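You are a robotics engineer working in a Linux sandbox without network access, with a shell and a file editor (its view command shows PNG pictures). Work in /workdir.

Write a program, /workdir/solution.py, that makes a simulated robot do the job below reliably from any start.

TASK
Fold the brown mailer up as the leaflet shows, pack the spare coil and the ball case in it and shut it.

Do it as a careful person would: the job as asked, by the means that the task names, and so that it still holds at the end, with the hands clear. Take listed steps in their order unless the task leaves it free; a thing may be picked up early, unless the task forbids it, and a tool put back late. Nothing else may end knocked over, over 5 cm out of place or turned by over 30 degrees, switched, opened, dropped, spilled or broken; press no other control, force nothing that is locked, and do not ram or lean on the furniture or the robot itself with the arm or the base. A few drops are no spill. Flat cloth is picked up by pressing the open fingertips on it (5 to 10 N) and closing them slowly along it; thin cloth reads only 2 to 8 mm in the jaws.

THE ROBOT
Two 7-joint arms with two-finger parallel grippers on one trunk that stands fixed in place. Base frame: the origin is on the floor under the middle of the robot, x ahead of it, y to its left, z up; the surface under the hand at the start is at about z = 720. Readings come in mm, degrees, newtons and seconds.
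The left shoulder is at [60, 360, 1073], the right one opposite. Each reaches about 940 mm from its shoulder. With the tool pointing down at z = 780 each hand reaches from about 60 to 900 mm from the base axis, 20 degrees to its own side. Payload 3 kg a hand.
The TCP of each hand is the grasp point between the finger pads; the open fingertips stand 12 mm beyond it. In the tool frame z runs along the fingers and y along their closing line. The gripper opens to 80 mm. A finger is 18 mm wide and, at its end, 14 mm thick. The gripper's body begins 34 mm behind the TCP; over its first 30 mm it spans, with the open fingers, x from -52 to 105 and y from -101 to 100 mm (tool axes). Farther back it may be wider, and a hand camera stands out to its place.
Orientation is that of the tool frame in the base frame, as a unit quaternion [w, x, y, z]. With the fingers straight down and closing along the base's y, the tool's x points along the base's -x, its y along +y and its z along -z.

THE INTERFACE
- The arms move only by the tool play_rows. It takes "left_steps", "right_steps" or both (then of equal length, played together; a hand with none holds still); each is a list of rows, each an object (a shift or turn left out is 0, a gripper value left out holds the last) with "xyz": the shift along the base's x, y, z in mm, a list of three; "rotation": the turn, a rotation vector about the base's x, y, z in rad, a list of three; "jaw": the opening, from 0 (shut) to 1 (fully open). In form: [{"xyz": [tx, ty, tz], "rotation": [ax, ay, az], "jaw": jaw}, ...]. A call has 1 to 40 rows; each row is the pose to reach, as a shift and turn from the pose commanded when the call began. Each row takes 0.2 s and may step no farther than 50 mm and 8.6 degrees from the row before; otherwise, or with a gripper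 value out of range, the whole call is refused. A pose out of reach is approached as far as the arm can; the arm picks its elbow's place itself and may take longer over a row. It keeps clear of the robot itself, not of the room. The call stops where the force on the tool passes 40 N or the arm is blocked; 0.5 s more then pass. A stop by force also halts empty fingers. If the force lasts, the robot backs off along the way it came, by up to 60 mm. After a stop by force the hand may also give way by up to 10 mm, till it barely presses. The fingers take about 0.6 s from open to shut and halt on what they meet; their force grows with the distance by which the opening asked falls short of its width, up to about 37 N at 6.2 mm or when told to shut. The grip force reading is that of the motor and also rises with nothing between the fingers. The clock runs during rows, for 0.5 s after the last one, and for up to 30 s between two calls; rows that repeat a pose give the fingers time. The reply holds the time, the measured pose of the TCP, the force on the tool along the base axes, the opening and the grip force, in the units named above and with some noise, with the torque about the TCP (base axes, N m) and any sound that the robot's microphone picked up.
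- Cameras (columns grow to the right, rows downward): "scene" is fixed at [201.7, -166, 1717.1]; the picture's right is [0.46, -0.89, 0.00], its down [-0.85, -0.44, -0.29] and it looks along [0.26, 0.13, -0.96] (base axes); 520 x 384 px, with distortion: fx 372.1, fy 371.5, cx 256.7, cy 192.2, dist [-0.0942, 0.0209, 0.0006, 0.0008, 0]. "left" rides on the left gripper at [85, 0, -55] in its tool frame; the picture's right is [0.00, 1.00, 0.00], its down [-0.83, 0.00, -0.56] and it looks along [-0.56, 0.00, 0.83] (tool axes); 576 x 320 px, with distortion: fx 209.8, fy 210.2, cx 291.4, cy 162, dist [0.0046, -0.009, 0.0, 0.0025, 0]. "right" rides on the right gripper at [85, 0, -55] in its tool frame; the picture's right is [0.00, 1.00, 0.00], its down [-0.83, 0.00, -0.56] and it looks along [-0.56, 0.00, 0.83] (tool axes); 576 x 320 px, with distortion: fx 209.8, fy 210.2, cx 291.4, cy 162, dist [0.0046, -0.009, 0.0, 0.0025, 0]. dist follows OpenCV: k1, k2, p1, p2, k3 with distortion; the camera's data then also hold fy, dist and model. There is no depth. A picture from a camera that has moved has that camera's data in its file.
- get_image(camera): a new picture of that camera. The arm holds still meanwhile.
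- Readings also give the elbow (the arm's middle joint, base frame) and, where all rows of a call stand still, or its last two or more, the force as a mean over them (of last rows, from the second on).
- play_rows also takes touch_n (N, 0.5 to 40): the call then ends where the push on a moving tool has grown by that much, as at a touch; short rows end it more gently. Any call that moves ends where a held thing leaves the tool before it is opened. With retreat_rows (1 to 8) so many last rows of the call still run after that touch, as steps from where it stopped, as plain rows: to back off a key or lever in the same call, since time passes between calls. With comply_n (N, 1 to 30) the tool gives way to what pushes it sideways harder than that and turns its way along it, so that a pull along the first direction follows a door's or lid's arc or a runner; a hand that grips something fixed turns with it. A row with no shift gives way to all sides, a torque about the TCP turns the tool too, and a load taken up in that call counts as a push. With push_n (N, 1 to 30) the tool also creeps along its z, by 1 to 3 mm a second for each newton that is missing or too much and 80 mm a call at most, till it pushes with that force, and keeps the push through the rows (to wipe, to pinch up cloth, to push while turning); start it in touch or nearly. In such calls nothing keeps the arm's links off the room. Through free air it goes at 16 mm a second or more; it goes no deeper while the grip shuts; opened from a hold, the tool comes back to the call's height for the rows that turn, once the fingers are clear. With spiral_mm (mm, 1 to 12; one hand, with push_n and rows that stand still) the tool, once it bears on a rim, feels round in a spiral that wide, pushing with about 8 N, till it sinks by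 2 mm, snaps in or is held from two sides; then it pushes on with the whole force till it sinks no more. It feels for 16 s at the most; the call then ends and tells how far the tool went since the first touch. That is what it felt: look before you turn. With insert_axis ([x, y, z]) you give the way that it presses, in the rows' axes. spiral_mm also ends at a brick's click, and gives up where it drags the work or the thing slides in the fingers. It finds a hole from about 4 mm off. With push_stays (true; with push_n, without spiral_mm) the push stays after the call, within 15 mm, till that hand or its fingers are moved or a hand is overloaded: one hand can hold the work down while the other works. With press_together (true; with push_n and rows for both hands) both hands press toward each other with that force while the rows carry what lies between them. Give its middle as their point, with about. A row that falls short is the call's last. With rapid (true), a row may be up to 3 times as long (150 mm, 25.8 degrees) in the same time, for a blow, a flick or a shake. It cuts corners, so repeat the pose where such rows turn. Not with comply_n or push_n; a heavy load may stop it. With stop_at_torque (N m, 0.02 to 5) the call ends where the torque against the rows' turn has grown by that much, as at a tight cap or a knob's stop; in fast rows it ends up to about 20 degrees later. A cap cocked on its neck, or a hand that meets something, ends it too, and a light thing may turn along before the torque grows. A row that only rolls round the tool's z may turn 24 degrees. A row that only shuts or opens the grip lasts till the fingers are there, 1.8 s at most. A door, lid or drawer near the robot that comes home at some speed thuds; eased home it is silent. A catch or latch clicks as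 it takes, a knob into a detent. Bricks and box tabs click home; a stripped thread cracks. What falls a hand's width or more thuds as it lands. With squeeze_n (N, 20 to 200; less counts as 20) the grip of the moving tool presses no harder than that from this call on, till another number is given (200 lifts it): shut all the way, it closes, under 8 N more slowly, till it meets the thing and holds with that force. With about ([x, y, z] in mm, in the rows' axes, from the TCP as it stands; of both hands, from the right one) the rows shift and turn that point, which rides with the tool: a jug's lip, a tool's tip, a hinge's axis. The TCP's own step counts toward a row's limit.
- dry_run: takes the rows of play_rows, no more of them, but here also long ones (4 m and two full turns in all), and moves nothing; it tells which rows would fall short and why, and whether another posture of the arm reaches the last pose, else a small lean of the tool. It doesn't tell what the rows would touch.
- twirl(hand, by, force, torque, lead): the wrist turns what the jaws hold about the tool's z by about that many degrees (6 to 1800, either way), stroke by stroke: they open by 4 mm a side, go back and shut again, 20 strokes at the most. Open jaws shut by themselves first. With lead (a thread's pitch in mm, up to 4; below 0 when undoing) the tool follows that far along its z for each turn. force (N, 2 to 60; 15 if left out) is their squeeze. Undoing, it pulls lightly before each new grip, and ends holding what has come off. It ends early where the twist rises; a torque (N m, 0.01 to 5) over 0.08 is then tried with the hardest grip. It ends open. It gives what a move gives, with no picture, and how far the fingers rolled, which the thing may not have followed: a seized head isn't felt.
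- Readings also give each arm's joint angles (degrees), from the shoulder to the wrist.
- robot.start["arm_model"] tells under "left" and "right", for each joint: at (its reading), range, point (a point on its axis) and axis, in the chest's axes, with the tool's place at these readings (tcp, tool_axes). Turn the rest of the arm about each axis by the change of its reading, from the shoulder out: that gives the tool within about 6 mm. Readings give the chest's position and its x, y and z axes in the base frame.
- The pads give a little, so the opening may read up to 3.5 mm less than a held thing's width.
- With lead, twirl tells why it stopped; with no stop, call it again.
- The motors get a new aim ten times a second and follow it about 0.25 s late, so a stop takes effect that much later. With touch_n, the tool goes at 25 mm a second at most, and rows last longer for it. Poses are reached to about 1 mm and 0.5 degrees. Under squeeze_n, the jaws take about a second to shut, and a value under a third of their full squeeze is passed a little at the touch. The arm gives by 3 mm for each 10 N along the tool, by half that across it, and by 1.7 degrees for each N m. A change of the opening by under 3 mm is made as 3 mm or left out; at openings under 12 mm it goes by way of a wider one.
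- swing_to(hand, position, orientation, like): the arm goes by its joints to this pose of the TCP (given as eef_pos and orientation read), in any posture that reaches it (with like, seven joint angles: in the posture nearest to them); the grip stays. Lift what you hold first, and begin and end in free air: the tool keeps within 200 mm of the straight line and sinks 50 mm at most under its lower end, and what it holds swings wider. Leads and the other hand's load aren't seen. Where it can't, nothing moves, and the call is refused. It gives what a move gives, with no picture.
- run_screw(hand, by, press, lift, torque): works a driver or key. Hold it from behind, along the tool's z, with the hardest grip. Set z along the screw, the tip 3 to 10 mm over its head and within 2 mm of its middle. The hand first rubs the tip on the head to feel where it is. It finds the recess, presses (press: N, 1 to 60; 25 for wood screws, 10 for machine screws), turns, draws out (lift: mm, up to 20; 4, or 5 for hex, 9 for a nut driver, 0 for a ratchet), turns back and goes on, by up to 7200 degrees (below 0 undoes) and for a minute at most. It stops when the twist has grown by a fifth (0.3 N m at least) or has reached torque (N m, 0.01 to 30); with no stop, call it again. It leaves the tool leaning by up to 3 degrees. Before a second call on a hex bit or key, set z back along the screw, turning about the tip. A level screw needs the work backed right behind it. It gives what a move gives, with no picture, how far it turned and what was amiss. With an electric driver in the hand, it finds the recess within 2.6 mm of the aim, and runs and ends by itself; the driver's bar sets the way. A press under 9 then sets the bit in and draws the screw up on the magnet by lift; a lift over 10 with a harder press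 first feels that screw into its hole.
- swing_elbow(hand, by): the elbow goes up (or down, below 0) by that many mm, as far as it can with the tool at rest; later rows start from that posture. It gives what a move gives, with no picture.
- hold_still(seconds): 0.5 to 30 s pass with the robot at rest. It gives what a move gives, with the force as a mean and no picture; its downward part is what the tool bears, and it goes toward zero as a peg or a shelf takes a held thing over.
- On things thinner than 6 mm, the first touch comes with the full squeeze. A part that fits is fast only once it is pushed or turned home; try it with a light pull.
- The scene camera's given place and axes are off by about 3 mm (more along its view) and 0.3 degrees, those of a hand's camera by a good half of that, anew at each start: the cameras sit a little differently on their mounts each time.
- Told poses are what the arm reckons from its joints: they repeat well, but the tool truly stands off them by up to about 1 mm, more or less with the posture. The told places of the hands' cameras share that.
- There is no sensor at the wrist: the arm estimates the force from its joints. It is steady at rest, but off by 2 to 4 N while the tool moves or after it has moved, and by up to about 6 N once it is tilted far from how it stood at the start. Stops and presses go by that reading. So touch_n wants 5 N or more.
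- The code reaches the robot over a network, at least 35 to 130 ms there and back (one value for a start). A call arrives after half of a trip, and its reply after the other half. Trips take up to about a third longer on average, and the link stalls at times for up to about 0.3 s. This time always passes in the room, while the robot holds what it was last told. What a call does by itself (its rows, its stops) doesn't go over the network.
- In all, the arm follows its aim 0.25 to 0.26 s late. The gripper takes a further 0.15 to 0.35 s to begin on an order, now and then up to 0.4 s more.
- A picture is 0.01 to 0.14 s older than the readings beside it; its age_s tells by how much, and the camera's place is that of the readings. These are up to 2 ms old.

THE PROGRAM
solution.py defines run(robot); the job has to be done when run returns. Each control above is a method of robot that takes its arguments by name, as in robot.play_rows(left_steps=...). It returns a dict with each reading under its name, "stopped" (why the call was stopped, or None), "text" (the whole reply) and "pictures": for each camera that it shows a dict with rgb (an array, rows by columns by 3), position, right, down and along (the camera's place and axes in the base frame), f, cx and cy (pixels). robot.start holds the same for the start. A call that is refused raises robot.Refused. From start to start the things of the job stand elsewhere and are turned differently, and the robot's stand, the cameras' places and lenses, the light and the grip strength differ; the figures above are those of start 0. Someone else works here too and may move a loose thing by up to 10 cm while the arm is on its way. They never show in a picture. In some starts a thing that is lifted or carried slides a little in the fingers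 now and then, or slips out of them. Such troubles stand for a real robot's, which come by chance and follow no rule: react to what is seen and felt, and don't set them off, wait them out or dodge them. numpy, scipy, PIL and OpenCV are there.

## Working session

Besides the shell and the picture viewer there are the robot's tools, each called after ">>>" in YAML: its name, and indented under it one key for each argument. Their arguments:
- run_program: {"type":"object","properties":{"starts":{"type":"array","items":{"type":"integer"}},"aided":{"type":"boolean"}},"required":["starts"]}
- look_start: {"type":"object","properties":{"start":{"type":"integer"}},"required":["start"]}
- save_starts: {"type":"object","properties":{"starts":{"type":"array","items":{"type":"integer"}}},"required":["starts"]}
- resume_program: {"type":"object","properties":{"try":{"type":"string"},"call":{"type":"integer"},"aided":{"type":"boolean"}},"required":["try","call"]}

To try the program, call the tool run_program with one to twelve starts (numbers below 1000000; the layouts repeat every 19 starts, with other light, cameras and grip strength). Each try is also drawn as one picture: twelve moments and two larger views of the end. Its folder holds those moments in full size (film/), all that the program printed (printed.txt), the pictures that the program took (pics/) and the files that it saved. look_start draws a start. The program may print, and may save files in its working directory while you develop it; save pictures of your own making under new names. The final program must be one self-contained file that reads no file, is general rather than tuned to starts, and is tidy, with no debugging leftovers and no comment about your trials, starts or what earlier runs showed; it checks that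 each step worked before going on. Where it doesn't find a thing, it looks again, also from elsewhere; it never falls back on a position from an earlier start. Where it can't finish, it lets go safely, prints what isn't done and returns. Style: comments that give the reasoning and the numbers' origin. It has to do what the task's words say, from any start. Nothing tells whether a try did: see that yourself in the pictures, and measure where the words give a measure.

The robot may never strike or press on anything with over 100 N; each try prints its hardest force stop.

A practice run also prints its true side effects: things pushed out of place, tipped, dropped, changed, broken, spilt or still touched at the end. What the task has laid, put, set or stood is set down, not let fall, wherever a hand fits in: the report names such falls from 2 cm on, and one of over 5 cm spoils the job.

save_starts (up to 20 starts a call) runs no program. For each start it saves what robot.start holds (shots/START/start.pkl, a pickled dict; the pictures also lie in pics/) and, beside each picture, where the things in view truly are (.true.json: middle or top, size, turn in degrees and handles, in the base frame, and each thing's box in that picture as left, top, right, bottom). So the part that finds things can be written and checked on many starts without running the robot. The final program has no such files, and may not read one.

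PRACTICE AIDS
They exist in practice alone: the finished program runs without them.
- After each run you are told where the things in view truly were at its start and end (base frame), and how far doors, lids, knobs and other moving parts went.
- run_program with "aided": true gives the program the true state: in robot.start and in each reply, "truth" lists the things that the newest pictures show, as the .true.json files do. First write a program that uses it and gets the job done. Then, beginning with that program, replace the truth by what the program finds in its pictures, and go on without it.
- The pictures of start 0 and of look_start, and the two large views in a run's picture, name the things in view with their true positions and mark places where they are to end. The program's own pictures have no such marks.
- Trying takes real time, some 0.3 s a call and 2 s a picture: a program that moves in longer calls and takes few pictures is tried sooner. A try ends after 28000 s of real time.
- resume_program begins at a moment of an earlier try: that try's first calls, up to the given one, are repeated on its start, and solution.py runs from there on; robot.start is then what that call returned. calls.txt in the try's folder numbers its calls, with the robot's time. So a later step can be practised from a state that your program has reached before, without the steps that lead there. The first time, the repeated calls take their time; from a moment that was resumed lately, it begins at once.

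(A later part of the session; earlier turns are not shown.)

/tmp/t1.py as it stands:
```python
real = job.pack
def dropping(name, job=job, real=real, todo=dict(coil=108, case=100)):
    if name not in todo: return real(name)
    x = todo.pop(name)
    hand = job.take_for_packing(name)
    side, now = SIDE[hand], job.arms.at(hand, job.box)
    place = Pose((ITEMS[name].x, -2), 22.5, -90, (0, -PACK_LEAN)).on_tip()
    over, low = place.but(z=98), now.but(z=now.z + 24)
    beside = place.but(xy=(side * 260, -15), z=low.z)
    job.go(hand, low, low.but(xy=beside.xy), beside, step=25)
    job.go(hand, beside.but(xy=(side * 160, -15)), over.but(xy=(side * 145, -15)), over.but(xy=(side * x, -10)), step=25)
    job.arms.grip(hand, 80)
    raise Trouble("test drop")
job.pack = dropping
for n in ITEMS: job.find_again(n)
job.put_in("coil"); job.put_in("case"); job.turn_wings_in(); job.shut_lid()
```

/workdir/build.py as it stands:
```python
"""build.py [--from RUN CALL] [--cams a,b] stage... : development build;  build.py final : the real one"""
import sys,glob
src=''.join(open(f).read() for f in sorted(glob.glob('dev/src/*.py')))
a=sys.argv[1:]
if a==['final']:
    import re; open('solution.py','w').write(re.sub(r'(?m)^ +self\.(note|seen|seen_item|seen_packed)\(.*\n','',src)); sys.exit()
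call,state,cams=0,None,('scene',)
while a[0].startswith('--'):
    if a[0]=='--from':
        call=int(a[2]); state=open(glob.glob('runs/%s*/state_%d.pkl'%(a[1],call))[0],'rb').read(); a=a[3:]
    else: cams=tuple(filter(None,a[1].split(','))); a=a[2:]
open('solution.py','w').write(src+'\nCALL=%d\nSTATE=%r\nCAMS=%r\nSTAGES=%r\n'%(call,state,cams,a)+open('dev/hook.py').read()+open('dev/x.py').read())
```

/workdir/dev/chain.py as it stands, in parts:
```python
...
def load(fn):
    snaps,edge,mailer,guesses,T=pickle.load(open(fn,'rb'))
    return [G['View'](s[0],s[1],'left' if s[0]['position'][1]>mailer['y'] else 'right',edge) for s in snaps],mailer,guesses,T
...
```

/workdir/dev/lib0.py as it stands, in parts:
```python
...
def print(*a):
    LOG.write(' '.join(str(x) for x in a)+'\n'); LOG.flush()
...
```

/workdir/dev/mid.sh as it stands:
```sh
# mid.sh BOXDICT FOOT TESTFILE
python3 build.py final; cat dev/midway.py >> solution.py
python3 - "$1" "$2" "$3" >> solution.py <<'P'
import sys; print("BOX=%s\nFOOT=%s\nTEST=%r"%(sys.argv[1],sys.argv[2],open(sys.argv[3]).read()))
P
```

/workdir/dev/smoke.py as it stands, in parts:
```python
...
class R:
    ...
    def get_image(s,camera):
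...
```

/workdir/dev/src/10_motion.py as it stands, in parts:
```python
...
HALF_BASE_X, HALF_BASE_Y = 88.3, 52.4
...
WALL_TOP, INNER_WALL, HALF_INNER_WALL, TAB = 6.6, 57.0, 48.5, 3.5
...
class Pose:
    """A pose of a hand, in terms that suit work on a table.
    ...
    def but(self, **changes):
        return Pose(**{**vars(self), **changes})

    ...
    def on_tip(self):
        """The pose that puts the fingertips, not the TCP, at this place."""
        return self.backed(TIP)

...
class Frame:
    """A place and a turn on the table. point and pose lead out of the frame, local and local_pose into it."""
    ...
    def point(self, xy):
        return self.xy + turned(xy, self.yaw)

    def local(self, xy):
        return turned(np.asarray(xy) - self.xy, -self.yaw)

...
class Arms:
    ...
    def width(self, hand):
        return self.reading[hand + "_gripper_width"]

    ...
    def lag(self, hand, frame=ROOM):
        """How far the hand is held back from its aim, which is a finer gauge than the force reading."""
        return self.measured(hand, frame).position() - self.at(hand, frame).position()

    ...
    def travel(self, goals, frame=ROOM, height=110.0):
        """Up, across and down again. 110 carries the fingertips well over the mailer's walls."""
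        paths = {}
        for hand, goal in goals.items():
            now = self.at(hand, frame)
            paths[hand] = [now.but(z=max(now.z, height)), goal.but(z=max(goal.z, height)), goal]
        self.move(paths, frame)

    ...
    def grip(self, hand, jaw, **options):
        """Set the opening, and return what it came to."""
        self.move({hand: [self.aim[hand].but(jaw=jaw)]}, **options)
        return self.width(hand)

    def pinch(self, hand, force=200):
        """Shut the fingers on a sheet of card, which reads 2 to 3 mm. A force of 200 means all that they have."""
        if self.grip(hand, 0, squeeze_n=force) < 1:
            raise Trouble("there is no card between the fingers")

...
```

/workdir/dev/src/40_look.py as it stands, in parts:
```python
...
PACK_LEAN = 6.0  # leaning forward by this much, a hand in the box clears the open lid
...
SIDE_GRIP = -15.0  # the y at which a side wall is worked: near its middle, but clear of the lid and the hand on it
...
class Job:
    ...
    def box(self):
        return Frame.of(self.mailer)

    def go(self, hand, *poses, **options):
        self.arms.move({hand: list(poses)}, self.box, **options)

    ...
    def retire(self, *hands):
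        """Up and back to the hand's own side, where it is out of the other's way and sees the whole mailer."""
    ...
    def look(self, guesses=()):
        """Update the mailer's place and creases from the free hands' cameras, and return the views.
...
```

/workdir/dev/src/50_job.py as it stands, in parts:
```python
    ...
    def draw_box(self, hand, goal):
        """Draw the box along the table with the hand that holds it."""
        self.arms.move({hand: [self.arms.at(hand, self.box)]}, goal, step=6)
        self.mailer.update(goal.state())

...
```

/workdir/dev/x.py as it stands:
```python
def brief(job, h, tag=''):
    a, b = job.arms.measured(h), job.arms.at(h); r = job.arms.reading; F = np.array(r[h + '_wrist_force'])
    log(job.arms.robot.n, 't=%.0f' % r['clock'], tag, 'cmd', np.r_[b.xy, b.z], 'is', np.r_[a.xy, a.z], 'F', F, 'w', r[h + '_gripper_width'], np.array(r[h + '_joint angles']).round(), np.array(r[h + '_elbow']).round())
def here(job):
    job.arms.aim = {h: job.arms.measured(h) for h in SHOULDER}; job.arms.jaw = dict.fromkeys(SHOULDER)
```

>>> resume_program:
  try: "092_start205"
  call: 340

```text
start 205: the program ran to its end; ended at 1135 s after 242 calls; force stops 0; side effects: none; picture: runs/095_start205/film.png
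truly, at the start (base frame, mm): brown mailer middle [491.0, 86.0, 721.0], turned -125.0 degrees; spare coil middle [633.0, 281.0, 729.0], turned -51.0 degrees; brown mailer inside top [494.0, 84.0, 723.0], turned -125.0 degrees; ball case middle [600.0, -195.0, 729.0], turned -172.0 degrees; brown mailer left front ear middle [487.0, 222.0, 721.0], turned to -0.0 degrees (shut 90.0, open 0.0); brown mailer left outer wall middle [560.0, 183.0, 721.0], turned to -0.0 degrees (shut 90.0, open 0.0); brown mailer left wall top middle [579.0, 211.0, 721.0], turned to 0.0 degrees (shut 90.0, open 0.0); brown mailer left inner wall middle [599.0, 238.0, 721.0], turned to 0.0 degrees (shut 90.0, open 0.0); brown mailer front wall middle [423.0, 134.0, 721.0], turned to 0.0 degrees (shut 90.0, open 0.0); brown mailer left back ear middle [620.0, 127.0, 721.0], turned to 0.0 degrees (shut 90.0, open 0.0); brown mailer right lid wing middle [568.0, -90.0, 721.0], turned to 0.0 degrees (shut 90.0, open 0.0); brown mailer back wall middle [559.0, 38.0, 721.0], turned to -0.0 degrees (shut 90.0, open 0.0); brown mailer right front ear middle [362.0, 45.0, 721.0], turned to -0.0 degrees (shut 90.0, open 0.0); brown mailer right back ear middle [495.0, -49.0, 721.0], turned to 0.0 degrees (shut 90.0, open 0.0); brown mailer right outer wall middle [422.0, -11.0, 721.0], turned to -0.0 degrees (shut 90.0, open 0.0); brown mailer left lid wing middle [683.0, 72.0, 721.0], turned to 0.0 degrees (shut 90.0, open 0.0)
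truly, at the end (base frame, mm): brown mailer left wall top middle [531.0, 106.0, 783.0], turned to 86.4 degrees (shut 90.0, open 0.0); brown mailer right wall top middle [524.0, -64.0, 783.0], turned to 86.3 degrees (shut 90.0, open 0.0); brown mailer left outer wall middle [531.0, 110.0, 752.0], turned to 89.6 degrees (shut 90.0, open 0.0); brown mailer left lid wing middle [532.0, 97.0, 758.0], turned to 91.9 degrees (shut 90.0, open 0.0); brown mailer right outer wall middle [524.0, -67.0, 752.0], turned to 89.6 degrees (shut 90.0, open 0.0); brown mailer left inner wall middle [531.0, 103.0, 753.0], turned to 92.9 degrees (shut 90.0, open 0.0); brown mailer right lid wing middle [526.0, -55.0, 758.0], turned to 91.5 degrees (shut 90.0, open 0.0); brown mailer right inner wall middle [524.0, -60.0, 753.0], turned to 93.0 degrees (shut 90.0, open 0.0); brown mailer lid middle [528.0, 21.0, 780.0], turned to 91.5 degrees (shut 90.0, open 0.0); brown mailer front wall middle [475.0, 23.0, 752.0], turned to 89.3 degrees (shut 90.0, open 0.0); brown mailer back wall middle [579.0, 19.0, 752.0], turned to 91.1 degrees (shut 90.0, open 0.0)
truly, parts that move: brown mailer left front ear turns from 90 (shut) to 0 (open) degrees: -0 at the start, -0 to 89.5 on the way, 89.5 at the end; brown mailer left outer wall turns from 90 (shut) to 0 (open) degrees: -0 at the start, -0 to 89.9 on the way, 89.6 at the end; brown mailer left wall top turns from 90 (shut) to 0 (open) degrees: 0 at the start, 0 to 89.3 on the way, 86.4 at the end; brown mailer left inner wall turns from 90 (shut) to 0 (open) degrees: 0 at the start, 0 to 92.9 on the way, 92.9 at the end; brown mailer front wall turns from 90 (shut) to 0 (open) degrees: 0 at the start, 0 to 89.7 on the way, 89.3 at the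 end; brown mailer left back ear turns from 90 (shut) to 0 (open) degrees: 0 at the start, 0 to 89.5 on the way, 89.5 at the end; brown mailer right lid wing turns from 90 (shut) to 0 (open) degrees: 0 at the start, 0 to 154 on the way, 91.5 at the end; brown mailer back wall turns from 90 (shut) to 0 (open) degrees: -0 at the start, -0 to 91.3 on the way, 91.1 at the end
look_inside 740 {'x': 505, 'y': 20, 'yaw': -92} {} {'case': 0.0, 'coil': 0.0}
find_again 744 {'x': 505, 'y': 20, 'yaw': -92} {'case': ([339.0, 18.0], 30)} {'case': 0.0, 'coil': 0.0}
find_again 749 {'x': 505, 'y': 20, 'yaw': -92} {'case': ([339.0, 18.0], 30), 'coil': ([-341.0, 12.0], 0)} {'case': 0.0, 'coil': 0.0}
Trouble: test drop.
look_inside 781 {'x': 504, 'y': 20, 'yaw': -92} {'case': ([340.0, 18.0], 30), 'coil': ([-340.0, 12.0], 10)} {'case': 0.0, 'coil': 0.0}
find_again 785 {'x': 504, 'y': 20, 'yaw': -92} {'case': ([340.0, 18.0], 30), 'coil': ([-150.0, -10.0], 0)} {'case': 0.0, 'coil': 0.0}
move_box 806 {'x': 520, 'y': -111, 'yaw': -92} {'case': ([209.0, -3.0], 30), 'coil': ([-280.0, -30.0], 0)} {'case': 0.0, 'coil': 0.0}
pack 826 {'x': 521, 'y': -111, 'yaw': -92} {'case': ([209.0, -3.0], 30), 'coil': ([-281.0, -29.0], 13)} {'case': 0.0, 'coil': 0.0}
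look_inside 838 {'x': 521, 'y': -111, 'yaw': -92} {'case': ([209.0, -3.0], 30), 'coil': ([-281.0, -29.0], 13)} {'case': 0.1, 'coil': 0.73}
move_box 860 {'x': 525, 'y': 20, 'yaw': -92} {'case': ([340.0, -3.0], 30), 'coil': ([-150.0, -28.0], 13)} {'case': 0.1, 'coil': 0.73}
Trouble: test drop.
look_inside 889 {'x': 525, 'y': 19, 'yaw': -92} {'case': ([340.0, -2.0], 184), 'coil': ([-151.0, -28.0], 13)} {'case': 0.11, 'coil': 0.74}
find_again 893 {'x': 525, 'y': 19, 'yaw': -92} {'case': ([220.0, -31.0], 120), 'coil': ([-151.0, -28.0], 13)} {'case': 0.11, 'coil': 0.74}
move_box 912 {'x': 527, 'y': 79, 'yaw': -92} {'case': ([280.0, -32.0], 120), 'coil': ([-91.0, -28.0], 13)} {'case': 0.11, 'coil': 0.74}
pack 932 {'x': 526, 'y': 77, 'yaw': -92} {'case': ([282.0, -23.0], 111), 'coil': ([-93.0, -27.0], 13)} {'case': 0.11, 'coil': 0.74}
look_inside 945 {'x': 526, 'y': 77, 'yaw': -92} {'case': ([282.0, -23.0], 111), 'coil': ([-92.0, -27.0], 13)} {'case': 0.83, 'coil': 0.75}
move_box 963 {'x': 525, 'y': 20, 'yaw': -92} {'case': ([225.0, -25.0], 111), 'coil': ([-150.0, -28.0], 13)} {'case': 0.83, 'coil': 0.75}
end 1135 {'x': 528, 'y': 21, 'yaw': -92} {'case': ([226.0, -27.0], 111), 'coil': ([-149.0, -32.0], 13)} {'case': 0.83, 'coil': 0.75}
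```

```bash
cd /workdir; cat > /tmp/t2.py <<'E'
def tops(tag, job=job, robot=robot):
    r = robot.get_image(camera="scene"); t = {x["name"]: x for x in r["truth"]}
    r = robot.get_image(camera="right"); t.update({x["name"]: x for x in r["truth"]})
    r = robot.get_image(camera="left"); t.update({x["name"]: x for x in r["truth"]})
    print(tag, [(n[13:], {k: v for k, v in x.items() if "angle" in k or "turned" in k or k == "joint"}) for n, x in t.items() if "left wall top" in n], job.arms.width("left"), job.arms.lag("left").round(1))
tops("start")
for k, (force, down) in enumerate(((20, 0), (20, 2), (None, 2), (None, 0))):
    goal = Frame(job.box.point((-40 if k % 2 == 0 else 40, 0)), job.box.yaw)
    astride = Pose((-(HALF_BASE_X - WALL_TOP / 2), SIDE_GRIP), 42, -90, (0, -PACK_LEAN), jaw=40).on_tip()
    job.arms.travel({"left": astride.but(z=110)}, job.box, height=250)
    job.go("left", astride, step=15)
    job.arms.pinch("left", force) if force else job.arms.grip("left", 8)
    tops("pinched %s" % force)
    if down: job.go("left", astride.but(z=astride.z - down, jaw=None)); tops("down")
    job.draw_box("left", goal); tops("drawn")
    job.arms.grip("left", 40); job.retire(); job.look(); tops("free"); print(job.box.local(goal.xy).round(1), round(job.box.yaw - goal.yaw, 1))
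E
python3 - <<'E'
import json,glob
f=sorted(glob.glob('/workdir/runs/082_start30/pics/*.true.json'))
print(len(f))
d=json.load(open(f[-1])) if f else None
if d: print([x for x in (d if isinstance(d,list) else d.get('things',d)) if 'wall top' in str(x)][:1])
E
grep -n "truth" dev/hook.py | cut -c1-260 | head -5
```

```text
0
12:        t = r.get('truth'); s.new = {}
21:                extra = [l for l in r['text'].split('\n') if not l.startswith(('left_', 'right_', 'chest', 'clock', 'left joints', 'right joints', 'truth', 'stops so far'))]
```

```bash
cd /workdir; python3 - <<'E'
s=open('/tmp/t2.py').read()
s=s.replace("""[(n[13:], {k: v for k, v in x.items() if "angle" in k or "turned" in k or k == "joint"}) for n, x in t.items() if "left wall top" in n]""","""[[v for k, v in x.items() if k not in ("name", "box", "size", "middle", "handles")] for n, x in t.items() if "left wall top" in n]""")
open('/tmp/t2.py','w').write(s)
E
sed -n 12,16p dev/hook.py | cut -c1-250; sh dev/mid.sh '{}' 900 /tmp/t2.py
```

```text
        t = r.get('truth'); s.new = {}
        if t:
            for x in (t['things'] if isinstance(t, dict) else t): s.new[x['name'].replace('brown mailer ', '')] = x
        s.T.update(s.new)
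    def __getattr__(s, k):
```

>>> resume_program:
  try: "092_start205"
  call: 340
  aided: true

```text
start 205: the program ran to its end; ended at 816 s after 107 calls; force stops 0; side effects: none; picture: runs/096_start205/film.png
truly, at the start (base frame, mm): brown mailer middle [491.0, 86.0, 721.0], turned -125.0 degrees; spare coil middle [633.0, 281.0, 729.0], turned -51.0 degrees; brown mailer inside top [494.0, 84.0, 723.0], turned -125.0 degrees; ball case middle [600.0, -195.0, 729.0], turned -172.0 degrees; brown mailer left front ear middle [487.0, 222.0, 721.0], turned to -0.0 degrees (shut 90.0, open 0.0); brown mailer left outer wall middle [560.0, 183.0, 721.0], turned to -0.0 degrees (shut 90.0, open 0.0); brown mailer left wall top middle [579.0, 211.0, 721.0], turned to 0.0 degrees (shut 90.0, open 0.0); brown mailer left inner wall middle [599.0, 238.0, 721.0], turned to 0.0 degrees (shut 90.0, open 0.0); brown mailer front wall middle [423.0, 134.0, 721.0], turned to 0.0 degrees (shut 90.0, open 0.0); brown mailer left back ear middle [620.0, 127.0, 721.0], turned to 0.0 degrees (shut 90.0, open 0.0); brown mailer right lid wing middle [568.0, -90.0, 721.0], turned to 0.0 degrees (shut 90.0, open 0.0); brown mailer back wall middle [559.0, 38.0, 721.0], turned to -0.0 degrees (shut 90.0, open 0.0); brown mailer right front ear middle [362.0, 45.0, 721.0], turned to -0.0 degrees (shut 90.0, open 0.0); brown mailer right back ear middle [495.0, -49.0, 721.0], turned to 0.0 degrees (shut 90.0, open 0.0); brown mailer right outer wall middle [422.0, -11.0, 721.0], turned to -0.0 degrees (shut 90.0, open 0.0); brown mailer left lid wing middle [683.0, 72.0, 721.0], turned to 0.0 degrees (shut 90.0, open 0.0)
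truly, at the end (base frame, mm): brown mailer middle [505.0, 16.0, 721.0], turned -92.0 degrees; spare coil middle [529.0, 360.0, 729.0], turned -51.0 degrees; brown mailer inside top [509.0, 16.0, 723.0], turned -92.0 degrees; ball case middle [513.0, -320.0, 729.0], turned -172.0 degrees; brown mailer right lid wing middle [553.0, -85.0, 834.0], turned to 0.2 degrees (shut 90.0, open 0.0); brown mailer left lid wing middle [561.0, 113.0, 834.0], turned to 0.4 degrees (shut 90.0, open 0.0); brown mailer tuck flap middle [558.0, 14.0, 911.0], turned to 0.9 degrees (shut 90.0, open 0.0); brown mailer left wall top middle [508.0, 101.0, 783.0], turned to 84.3 degrees (shut 90.0, open 0.0); brown mailer right wall top middle [501.0, -69.0, 783.0], turned to 89.2 degrees (shut 90.0, open 0.0); brown mailer lid middle [557.0, 14.0, 833.0], turned to -1.0 degrees (shut 90.0, open 0.0); brown mailer right outer wall middle [501.0, -73.0, 752.0], turned to 89.5 degrees (shut 90.0, open 0.0); brown mailer left outer wall middle [508.0, 104.0, 752.0], turned to 89.6 degrees (shut 90.0, open 0.0); brown mailer left inner wall middle [508.0, 97.0, 753.0], turned to 95.0 degrees (shut 90.0, open 0.0); brown mailer right inner wall middle [502.0, -65.0, 753.0], turned to 90.1 degrees (shut 90.0, open 0.0); brown mailer back wall middle [557.0, 14.0, 752.0], turned to 90.4 degrees (shut 90.0, open 0.0); brown mailer front wall middle [452.0, 18.0, 752.0], turned to 89.5 degrees (shut 90.0, open 0.0)
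truly, parts that move: brown mailer left front ear turns from 90 (shut) to 0 (open) degrees: -0 at the start, -0 to 89.5 on the way, 89.5 at the end; brown mailer left outer wall turns from 90 (shut) to 0 (open) degrees: -0 at the start, -0 to 89.9 on the way, 89.6 at the end; brown mailer left wall top turns from 90 (shut) to 0 (open) degrees: 0 at the start, 0 to 89.3 on the way, 84.3 at the end; brown mailer left inner wall turns from 90 (shut) to 0 (open) degrees: 0 at the start, 0 to 95 on the way, 95 at the end; brown mailer front wall turns from 90 (shut) to 0 (open) degrees: 0 at the start, 0 to 89.5 on the way, 89.5 at the end; brown mailer left back ear turns from 90 (shut) to 0 (open) degrees: 0 at the start, 0 to 0 on the way, 0 at the end; brown mailer right lid wing turns from 90 (shut) to 0 (open) degrees: 0 at the start, 0 to 0.2 on the way, 0.2 at the end; brown mailer back wall turns from 90 (shut) to 0 (open) degrees: -0 at the start, -0 to 90.4 on the way, 90.4 at the end
look_inside 740 {'x': 505, 'y': 20, 'yaw': -92} {} {'case': 0.0, 'coil': 0.0}
start [[[507.0, 106.0, 783.0], 'turns', [1.0, -0.04, 0.0], [507.0, 109.0, 782.0], 89.3, [90.0, 0.0]]] 79.9 [-0.2 -0.2  0.1]
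pinched 20 [[[507.0, 104.0, 783.0], 'turns', [1.0, -0.04, 0.0], [507.0, 108.0, 783.0], 89.3, [90.0, 0.0]]] 9.6 [0.3 0.  0.1]
drawn [[[508.0, 144.0, 783.0], 'turns', [1.0, -0.04, 0.0], [508.0, 148.0, 783.0], 89.3, [90.0, 0.0]]] 9.6 [ 0.2 -0.4  0.3]
free [[[508.0, 145.0, 783.0], 'turns', [1.0, -0.04, 0.0], [508.0, 148.0, 782.0], 88.1, [90.0, 0.0]]] 79.5 [-0.5  0.1  0.4]
[-1.2  0.4] -0.1
pinched 20 [[[508.0, 144.0, 783.0], 'turns', [1.0, -0.04, 0.0], [508.0, 147.0, 783.0], 88.0, [90.0, 0.0]]] 9.6 [0.1 0.5 0.2]
down [[[508.0, 143.0, 783.0], 'turns', [1.0, -0.04, 0.0], [508.0, 147.0, 782.0], 88.0, [90.0, 0.0]]] 9.6 [0.1 0.5 2.2]
drawn [[[508.0, 104.0, 783.0], 'turns', [1.0, -0.04, 0.0], [508.0, 107.0, 782.0], 88.0, [90.0, 0.0]]] 9.6 [1.1 0.8 1.9]
free [[[508.0, 104.0, 783.0], 'turns', [1.0, -0.04, 0.0], [508.0, 108.0, 782.0], 86.8, [90.0, 0.0]]] 79.9 [0.  0.3 0.3]
[-0.3 -0.8] -0.0
pinched None [[[508.0, 103.0, 783.0], 'turns', [1.0, -0.04, 0.0], [508.0, 107.0, 783.0], 86.8, [90.0, 0.0]]] 9.6 [-0.   0.3 -0.5]
down [[[508.0, 103.0, 783.0], 'turns', [1.0, -0.04, 0.0], [508.0, 106.0, 782.0], 86.8, [90.0, 0.0]]] 9.6 [-0.   0.3  1.5]
drawn [[[510.0, 142.0, 783.0], 'turns', [1.0, -0.04, 0.0], [510.0, 145.0, 782.0], 86.8, [90.0, 0.0]]] 9.6 [ 0.5 -1.1  1.8]
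free [[[510.0, 142.0, 783.0], 'turns', [1.0, -0.04, 0.0], [510.0, 146.0, 782.0], 85.6, [90.0, 0.0]]] 79.5 [ 0.1  0.  -0.3]
[-2.2 -0.5] 0.1
pinched None [[[510.0, 141.0, 783.0], 'turns', [1.0, -0.03, 0.0], [510.0, 145.0, 782.0], 85.6, [90.0, 0.0]]] 10.6 [-0.3  0.2 -0.3]
drawn [[[508.0, 101.0, 783.0], 'turns', [1.0, -0.04, 0.0], [508.0, 105.0, 783.0], 85.5, [90.0, 0.0]]] 9.6 [-0.2  0.  -0.3]
free [[[508.0, 101.0, 783.0], 'turns', [1.0, -0.04, 0.0], [508.0, 105.0, 782.0], 84.3, [90.0, 0.0]]] 79.9 [-0.4 -0.   0.1]
[-1.   0.5] -0.3
end 815 {'x': 505, 'y': 15, 'yaw': -92} {} {'case': 0.0, 'coil': 0.0}
```

```bash
cd /workdir; sed 's/DROPS/coil=106, case=106/; s/; job.turn_wings_in.*//' dev/drop.txt > /tmp/t1.py; sh dev/mid.sh '{}' 900 /tmp/t1.py
```

```text
(no output)
```

>>> resume_program:
  try: "092_start205"
  call: 340

```text
start 205: the program ran to its end; ended at 975 s after 165 calls; force stops 0; side effects: none; picture: runs/097_start205/film.png
truly, at the start (base frame, mm): brown mailer middle [491.0, 86.0, 721.0], turned -125.0 degrees; spare coil middle [633.0, 281.0, 729.0], turned -51.0 degrees; brown mailer inside top [494.0, 84.0, 723.0], turned -125.0 degrees; ball case middle [600.0, -195.0, 729.0], turned -172.0 degrees; brown mailer left front ear middle [487.0, 222.0, 721.0], turned to -0.0 degrees (shut 90.0, open 0.0); brown mailer left outer wall middle [560.0, 183.0, 721.0], turned to -0.0 degrees (shut 90.0, open 0.0); brown mailer left wall top middle [579.0, 211.0, 721.0], turned to 0.0 degrees (shut 90.0, open 0.0); brown mailer left inner wall middle [599.0, 238.0, 721.0], turned to 0.0 degrees (shut 90.0, open 0.0); brown mailer front wall middle [423.0, 134.0, 721.0], turned to 0.0 degrees (shut 90.0, open 0.0); brown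 mailer left back ear middle [620.0, 127.0, 721.0], turned to 0.0 degrees (shut 90.0, open 0.0); brown mailer right lid wing middle [568.0, -90.0, 721.0], turned to 0.0 degrees (shut 90.0, open 0.0); brown mailer back wall middle [559.0, 38.0, 721.0], turned to -0.0 degrees (shut 90.0, open 0.0); brown mailer right front ear middle [362.0, 45.0, 721.0], turned to -0.0 degrees (shut 90.0, open 0.0); brown mailer right back ear middle [495.0, -49.0, 721.0], turned to 0.0 degrees (shut 90.0, open 0.0); brown mailer right outer wall middle [422.0, -11.0, 721.0], turned to -0.0 degrees (shut 90.0, open 0.0); brown mailer left lid wing middle [683.0, 72.0, 721.0], turned to 0.0 degrees (shut 90.0, open 0.0)
truly, at the end (base frame, mm): brown mailer middle [525.0, 20.0, 721.0], turned -92.0 degrees; spare coil middle [523.0, 43.0, 732.0], turned 88.0 degrees; brown mailer inside top [529.0, 20.0, 723.0], turned -92.0 degrees; ball case middle [527.0, -8.0, 732.0], turned 178.0 degrees; brown mailer left lid wing middle [581.0, 118.0, 834.0], turned to 0.4 degrees (shut 90.0, open 0.0); brown mailer right lid wing middle [573.0, -81.0, 834.0], turned to 0.2 degrees (shut 90.0, open 0.0); brown mailer tuck flap middle [577.0, 18.0, 911.0], turned to 0.9 degrees (shut 90.0, open 0.0); brown mailer left wall top middle [528.0, 106.0, 783.0], turned to 86.6 degrees (shut 90.0, open 0.0); brown mailer right wall top middle [521.0, -65.0, 783.0], turned to 86.4 degrees (shut 90.0, open 0.0); brown mailer lid middle [577.0, 18.0, 833.0], turned to -0.9 degrees (shut 90.0, open 0.0); brown mailer left outer wall middle [528.0, 109.0, 752.0], turned to 89.5 degrees (shut 90.0, open 0.0); brown mailer right outer wall middle [521.0, -68.0, 752.0], turned to 89.5 degrees (shut 90.0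, open 0.0); brown mailer left inner wall middle [528.0, 102.0, 753.0], turned to 92.8 degrees (shut 90.0, open 0.0); brown mailer right inner wall middle [522.0, -61.0, 753.0], turned to 92.9 degrees (shut 90.0, open 0.0); brown mailer left front ear middle [498.0, 107.0, 751.0], turned to 89.5 degrees (shut 90.0, open 0.0); brown mailer front wall middle [472.0, 22.0, 752.0], turned to 89.5 degrees (shut 90.0, open 0.0)
truly, parts that move: brown mailer left front ear turns from 90 (shut) to 0 (open) degrees: -0 at the start, -0 to 89.5 on the way, 89.5 at the end; brown mailer left outer wall turns from 90 (shut) to 0 (open) degrees: -0 at the start, -0 to 89.9 on the way, 89.5 at the end; brown mailer left wall top turns from 90 (shut) to 0 (open) degrees: 0 at the start, 0 to 89.3 on the way, 86.6 at the end; brown mailer left inner wall turns from 90 (shut) to 0 (open) degrees: 0 at the start, 0 to 92.8 on the way, 92.8 at the end; brown mailer front wall turns from 90 (shut) to 0 (open) degrees: 0 at the start, 0 to 89.5 on the way, 89.5 at the end; brown mailer left back ear turns from 90 (shut) to 0 (open) degrees: 0 at the start, 0 to 89.5 on the way, 89.5 at the end; brown mailer right lid wing turns from 90 (shut) to 0 (open) degrees: 0 at the start, 0 to 0.2 on the way, 0.2 at the end; brown mailer back wall turns from 90 (shut) to 0 (open) degrees: -0 at the start, -0 to 90.4 on the way, 90.4 at the end
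look_inside 742 {'x': 504, 'y': 20, 'yaw': -92} {} {'case': 0.0, 'coil': 0.0}
find_again 746 {'x': 504, 'y': 20, 'yaw': -92} {'case': ([340.0, 19.0], 30)} {'case': 0.0, 'coil': 0.0}
find_again 752 {'x': 504, 'y': 20, 'yaw': -92} {'case': ([340.0, 19.0], 30), 'coil': ([-341.0, 14.0], 0)} {'case': 0.0, 'coil': 0.0}
Trouble: test drop.
look_inside 784 {'x': 504, 'y': 20, 'yaw': -92} {'case': ([339.0, 19.0], 30), 'coil': ([-340.0, 13.0], 28)} {'case': 0.0, 'coil': 0.0}
find_again 788 {'x': 504, 'y': 20, 'yaw': -92} {'case': ([339.0, 19.0], 30), 'coil': ([-130.0, -8.0], 0)} {'case': 0.0, 'coil': 0.0}
move_box 810 {'x': 520, 'y': -131, 'yaw': -92} {'case': ([189.0, -3.0], 30), 'coil': ([-280.0, -30.0], 0)} {'case': 0.0, 'coil': 0.0}
pack 828 {'x': 521, 'y': -131, 'yaw': -92} {'case': ([189.0, -3.0], 30), 'coil': ([-282.0, -34.0], 16)} {'case': 0.0, 'coil': 0.0}
look_inside 841 {'x': 520, 'y': -131, 'yaw': -92} {'case': ([189.0, -3.0], 30), 'coil': ([-282.0, -33.0], 16)} {'case': 0.11, 'coil': 0.73}
move_box 863 {'x': 525, 'y': 20, 'yaw': -92} {'case': ([340.0, -3.0], 30), 'coil': ([-131.0, -31.0], 16)} {'case': 0.11, 'coil': 0.73}
Trouble: test drop.
look_inside 892 {'x': 526, 'y': 20, 'yaw': -92} {'case': ([340.0, -6.0], 184), 'coil': ([-132.0, -31.0], 16)} {'case': 0.1, 'coil': 0.73}
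find_again 897 {'x': 526, 'y': 20, 'yaw': -92} {'case': ([108.0, 38.0], 0), 'coil': ([-132.0, -31.0], 16)} {'case': 0.1, 'coil': 0.73}
move_box 920 {'x': 531, 'y': 191, 'yaw': -92} {'case': ([280.0, 39.0], 0), 'coil': ([40.0, -31.0], 16)} {'case': 0.1, 'coil': 0.73}
pack 938 {'x': 531, 'y': 190, 'yaw': -92} {'case': ([280.0, 34.0], 4), 'coil': ([39.0, -31.0], 16)} {'case': 0.1, 'coil': 0.73}
look_inside 952 {'x': 531, 'y': 190, 'yaw': -92} {'case': ([280.0, 34.0], 4), 'coil': ([39.0, -31.0], 16)} {'case': 0.84, 'coil': 0.73}
move_box 974 {'x': 525, 'y': 20, 'yaw': -92} {'case': ([110.0, 33.0], 4), 'coil': ([-131.0, -31.0], 16)} {'case': 0.84, 'coil': 0.73}
end 974 {'x': 525, 'y': 20, 'yaw': -92} {'case': ([110.0, 33.0], 4), 'coil': ([-131.0, -32.0], 16)} {'case': 0.84, 'coil': 0.73}
```

```bash
cd /workdir; python3 build.py final; awk 'length>120' solution.py | head; wc solution.py; tail -60 solution.py
```

```text
 1493 10142 79095 solution.py
            try:
                self.find_again(name)
            except Trouble:  # it may lean on the wall, and then it falls flat as that is drawn away
                self.make_room(name, 180)
                self.find_again(name)

    def turn_wings_in(self):
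        """A wing's angle shows only from the other side, so both are judged when both hands are free again."""
        angles, enough = (92, 75, 55, 30, 0), 82  # a wing that is less far in would land on the side wall
        for _ in self.attempts():
            for hand, side in SIDE.items():
                if self.mailer[hand + " wing"] < enough:
                    self.hold_lid(OTHER[hand], 30, 198)  # high and near the middle, clear of the wings
                    if self.dare(self.wing, side):
                        self.mailer[hand + " wing"] = angles[0]
            self.drop_lid()
            self.look([{"left wing": left, "right wing": right} for left in angles for right in angles])
            if min(self.mailer[hand + " wing"] for hand in SIDE) >= enough:
                return

    def shut_lid(self):
        self.fold("tuck flap", 30, range(0, 71, 10), self.bend_flap, "left")
        outcomes = [{"lid": 90, "tuck flap": 90}]
        outcomes += [{"lid": lid, "tuck flap": flap} for lid in range(0, 80, 15) for flap in (45, 65)]
        for _ in self.attempts():
            self.dare(self.shut, "left")
            self.arms.wait(5)  # a lid whose flap is not tucked in springs open meanwhile
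            self.look(outcomes)
            if self.mailer["lid"] > 78 and self.mailer["tuck flap"] > 78:
                return

    def steps(self):
        return [("lay the blank out between the arms", self.lay_out),
                ("loosen the side walls", self.loosen_sides),
                ("raise the front wall", self.raise_front),
                ("turn the ears in", self.turn_ears_in),
                ("raise the back wall", self.raise_back),
                ("roll the left wall over and lock it", lambda: self.lock_side("left")),
                ("roll the right wall over and lock it", lambda: self.lock_side("right")),
                ("pack the spare coil", lambda: self.put_in("coil")),
                ("pack the ball case", lambda: self.put_in("case")),
                ("turn the lid's wings in", self.turn_wings_in),
                ("shut the lid and tuck its flap in", self.shut_lid)]


def run(robot):
    job = Job(robot)
    steps = job.steps()
    for number, (name, step) in enumerate(steps):
        try:
            step()
        except (Trouble, robot.Refused) as trouble:
            print("Could not %s: %s." % (name, trouble))
            print("Not done: %s." % "; ".join(name for name, _ in steps[number:]))
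            job.lid_hand = None
            if job.mailer:  # or else the hands have not left their lookouts
                with suppress(Trouble, robot.Refused):
                    job.back_off()
            return
    print("The mailer is folded, packed and shut.")
```

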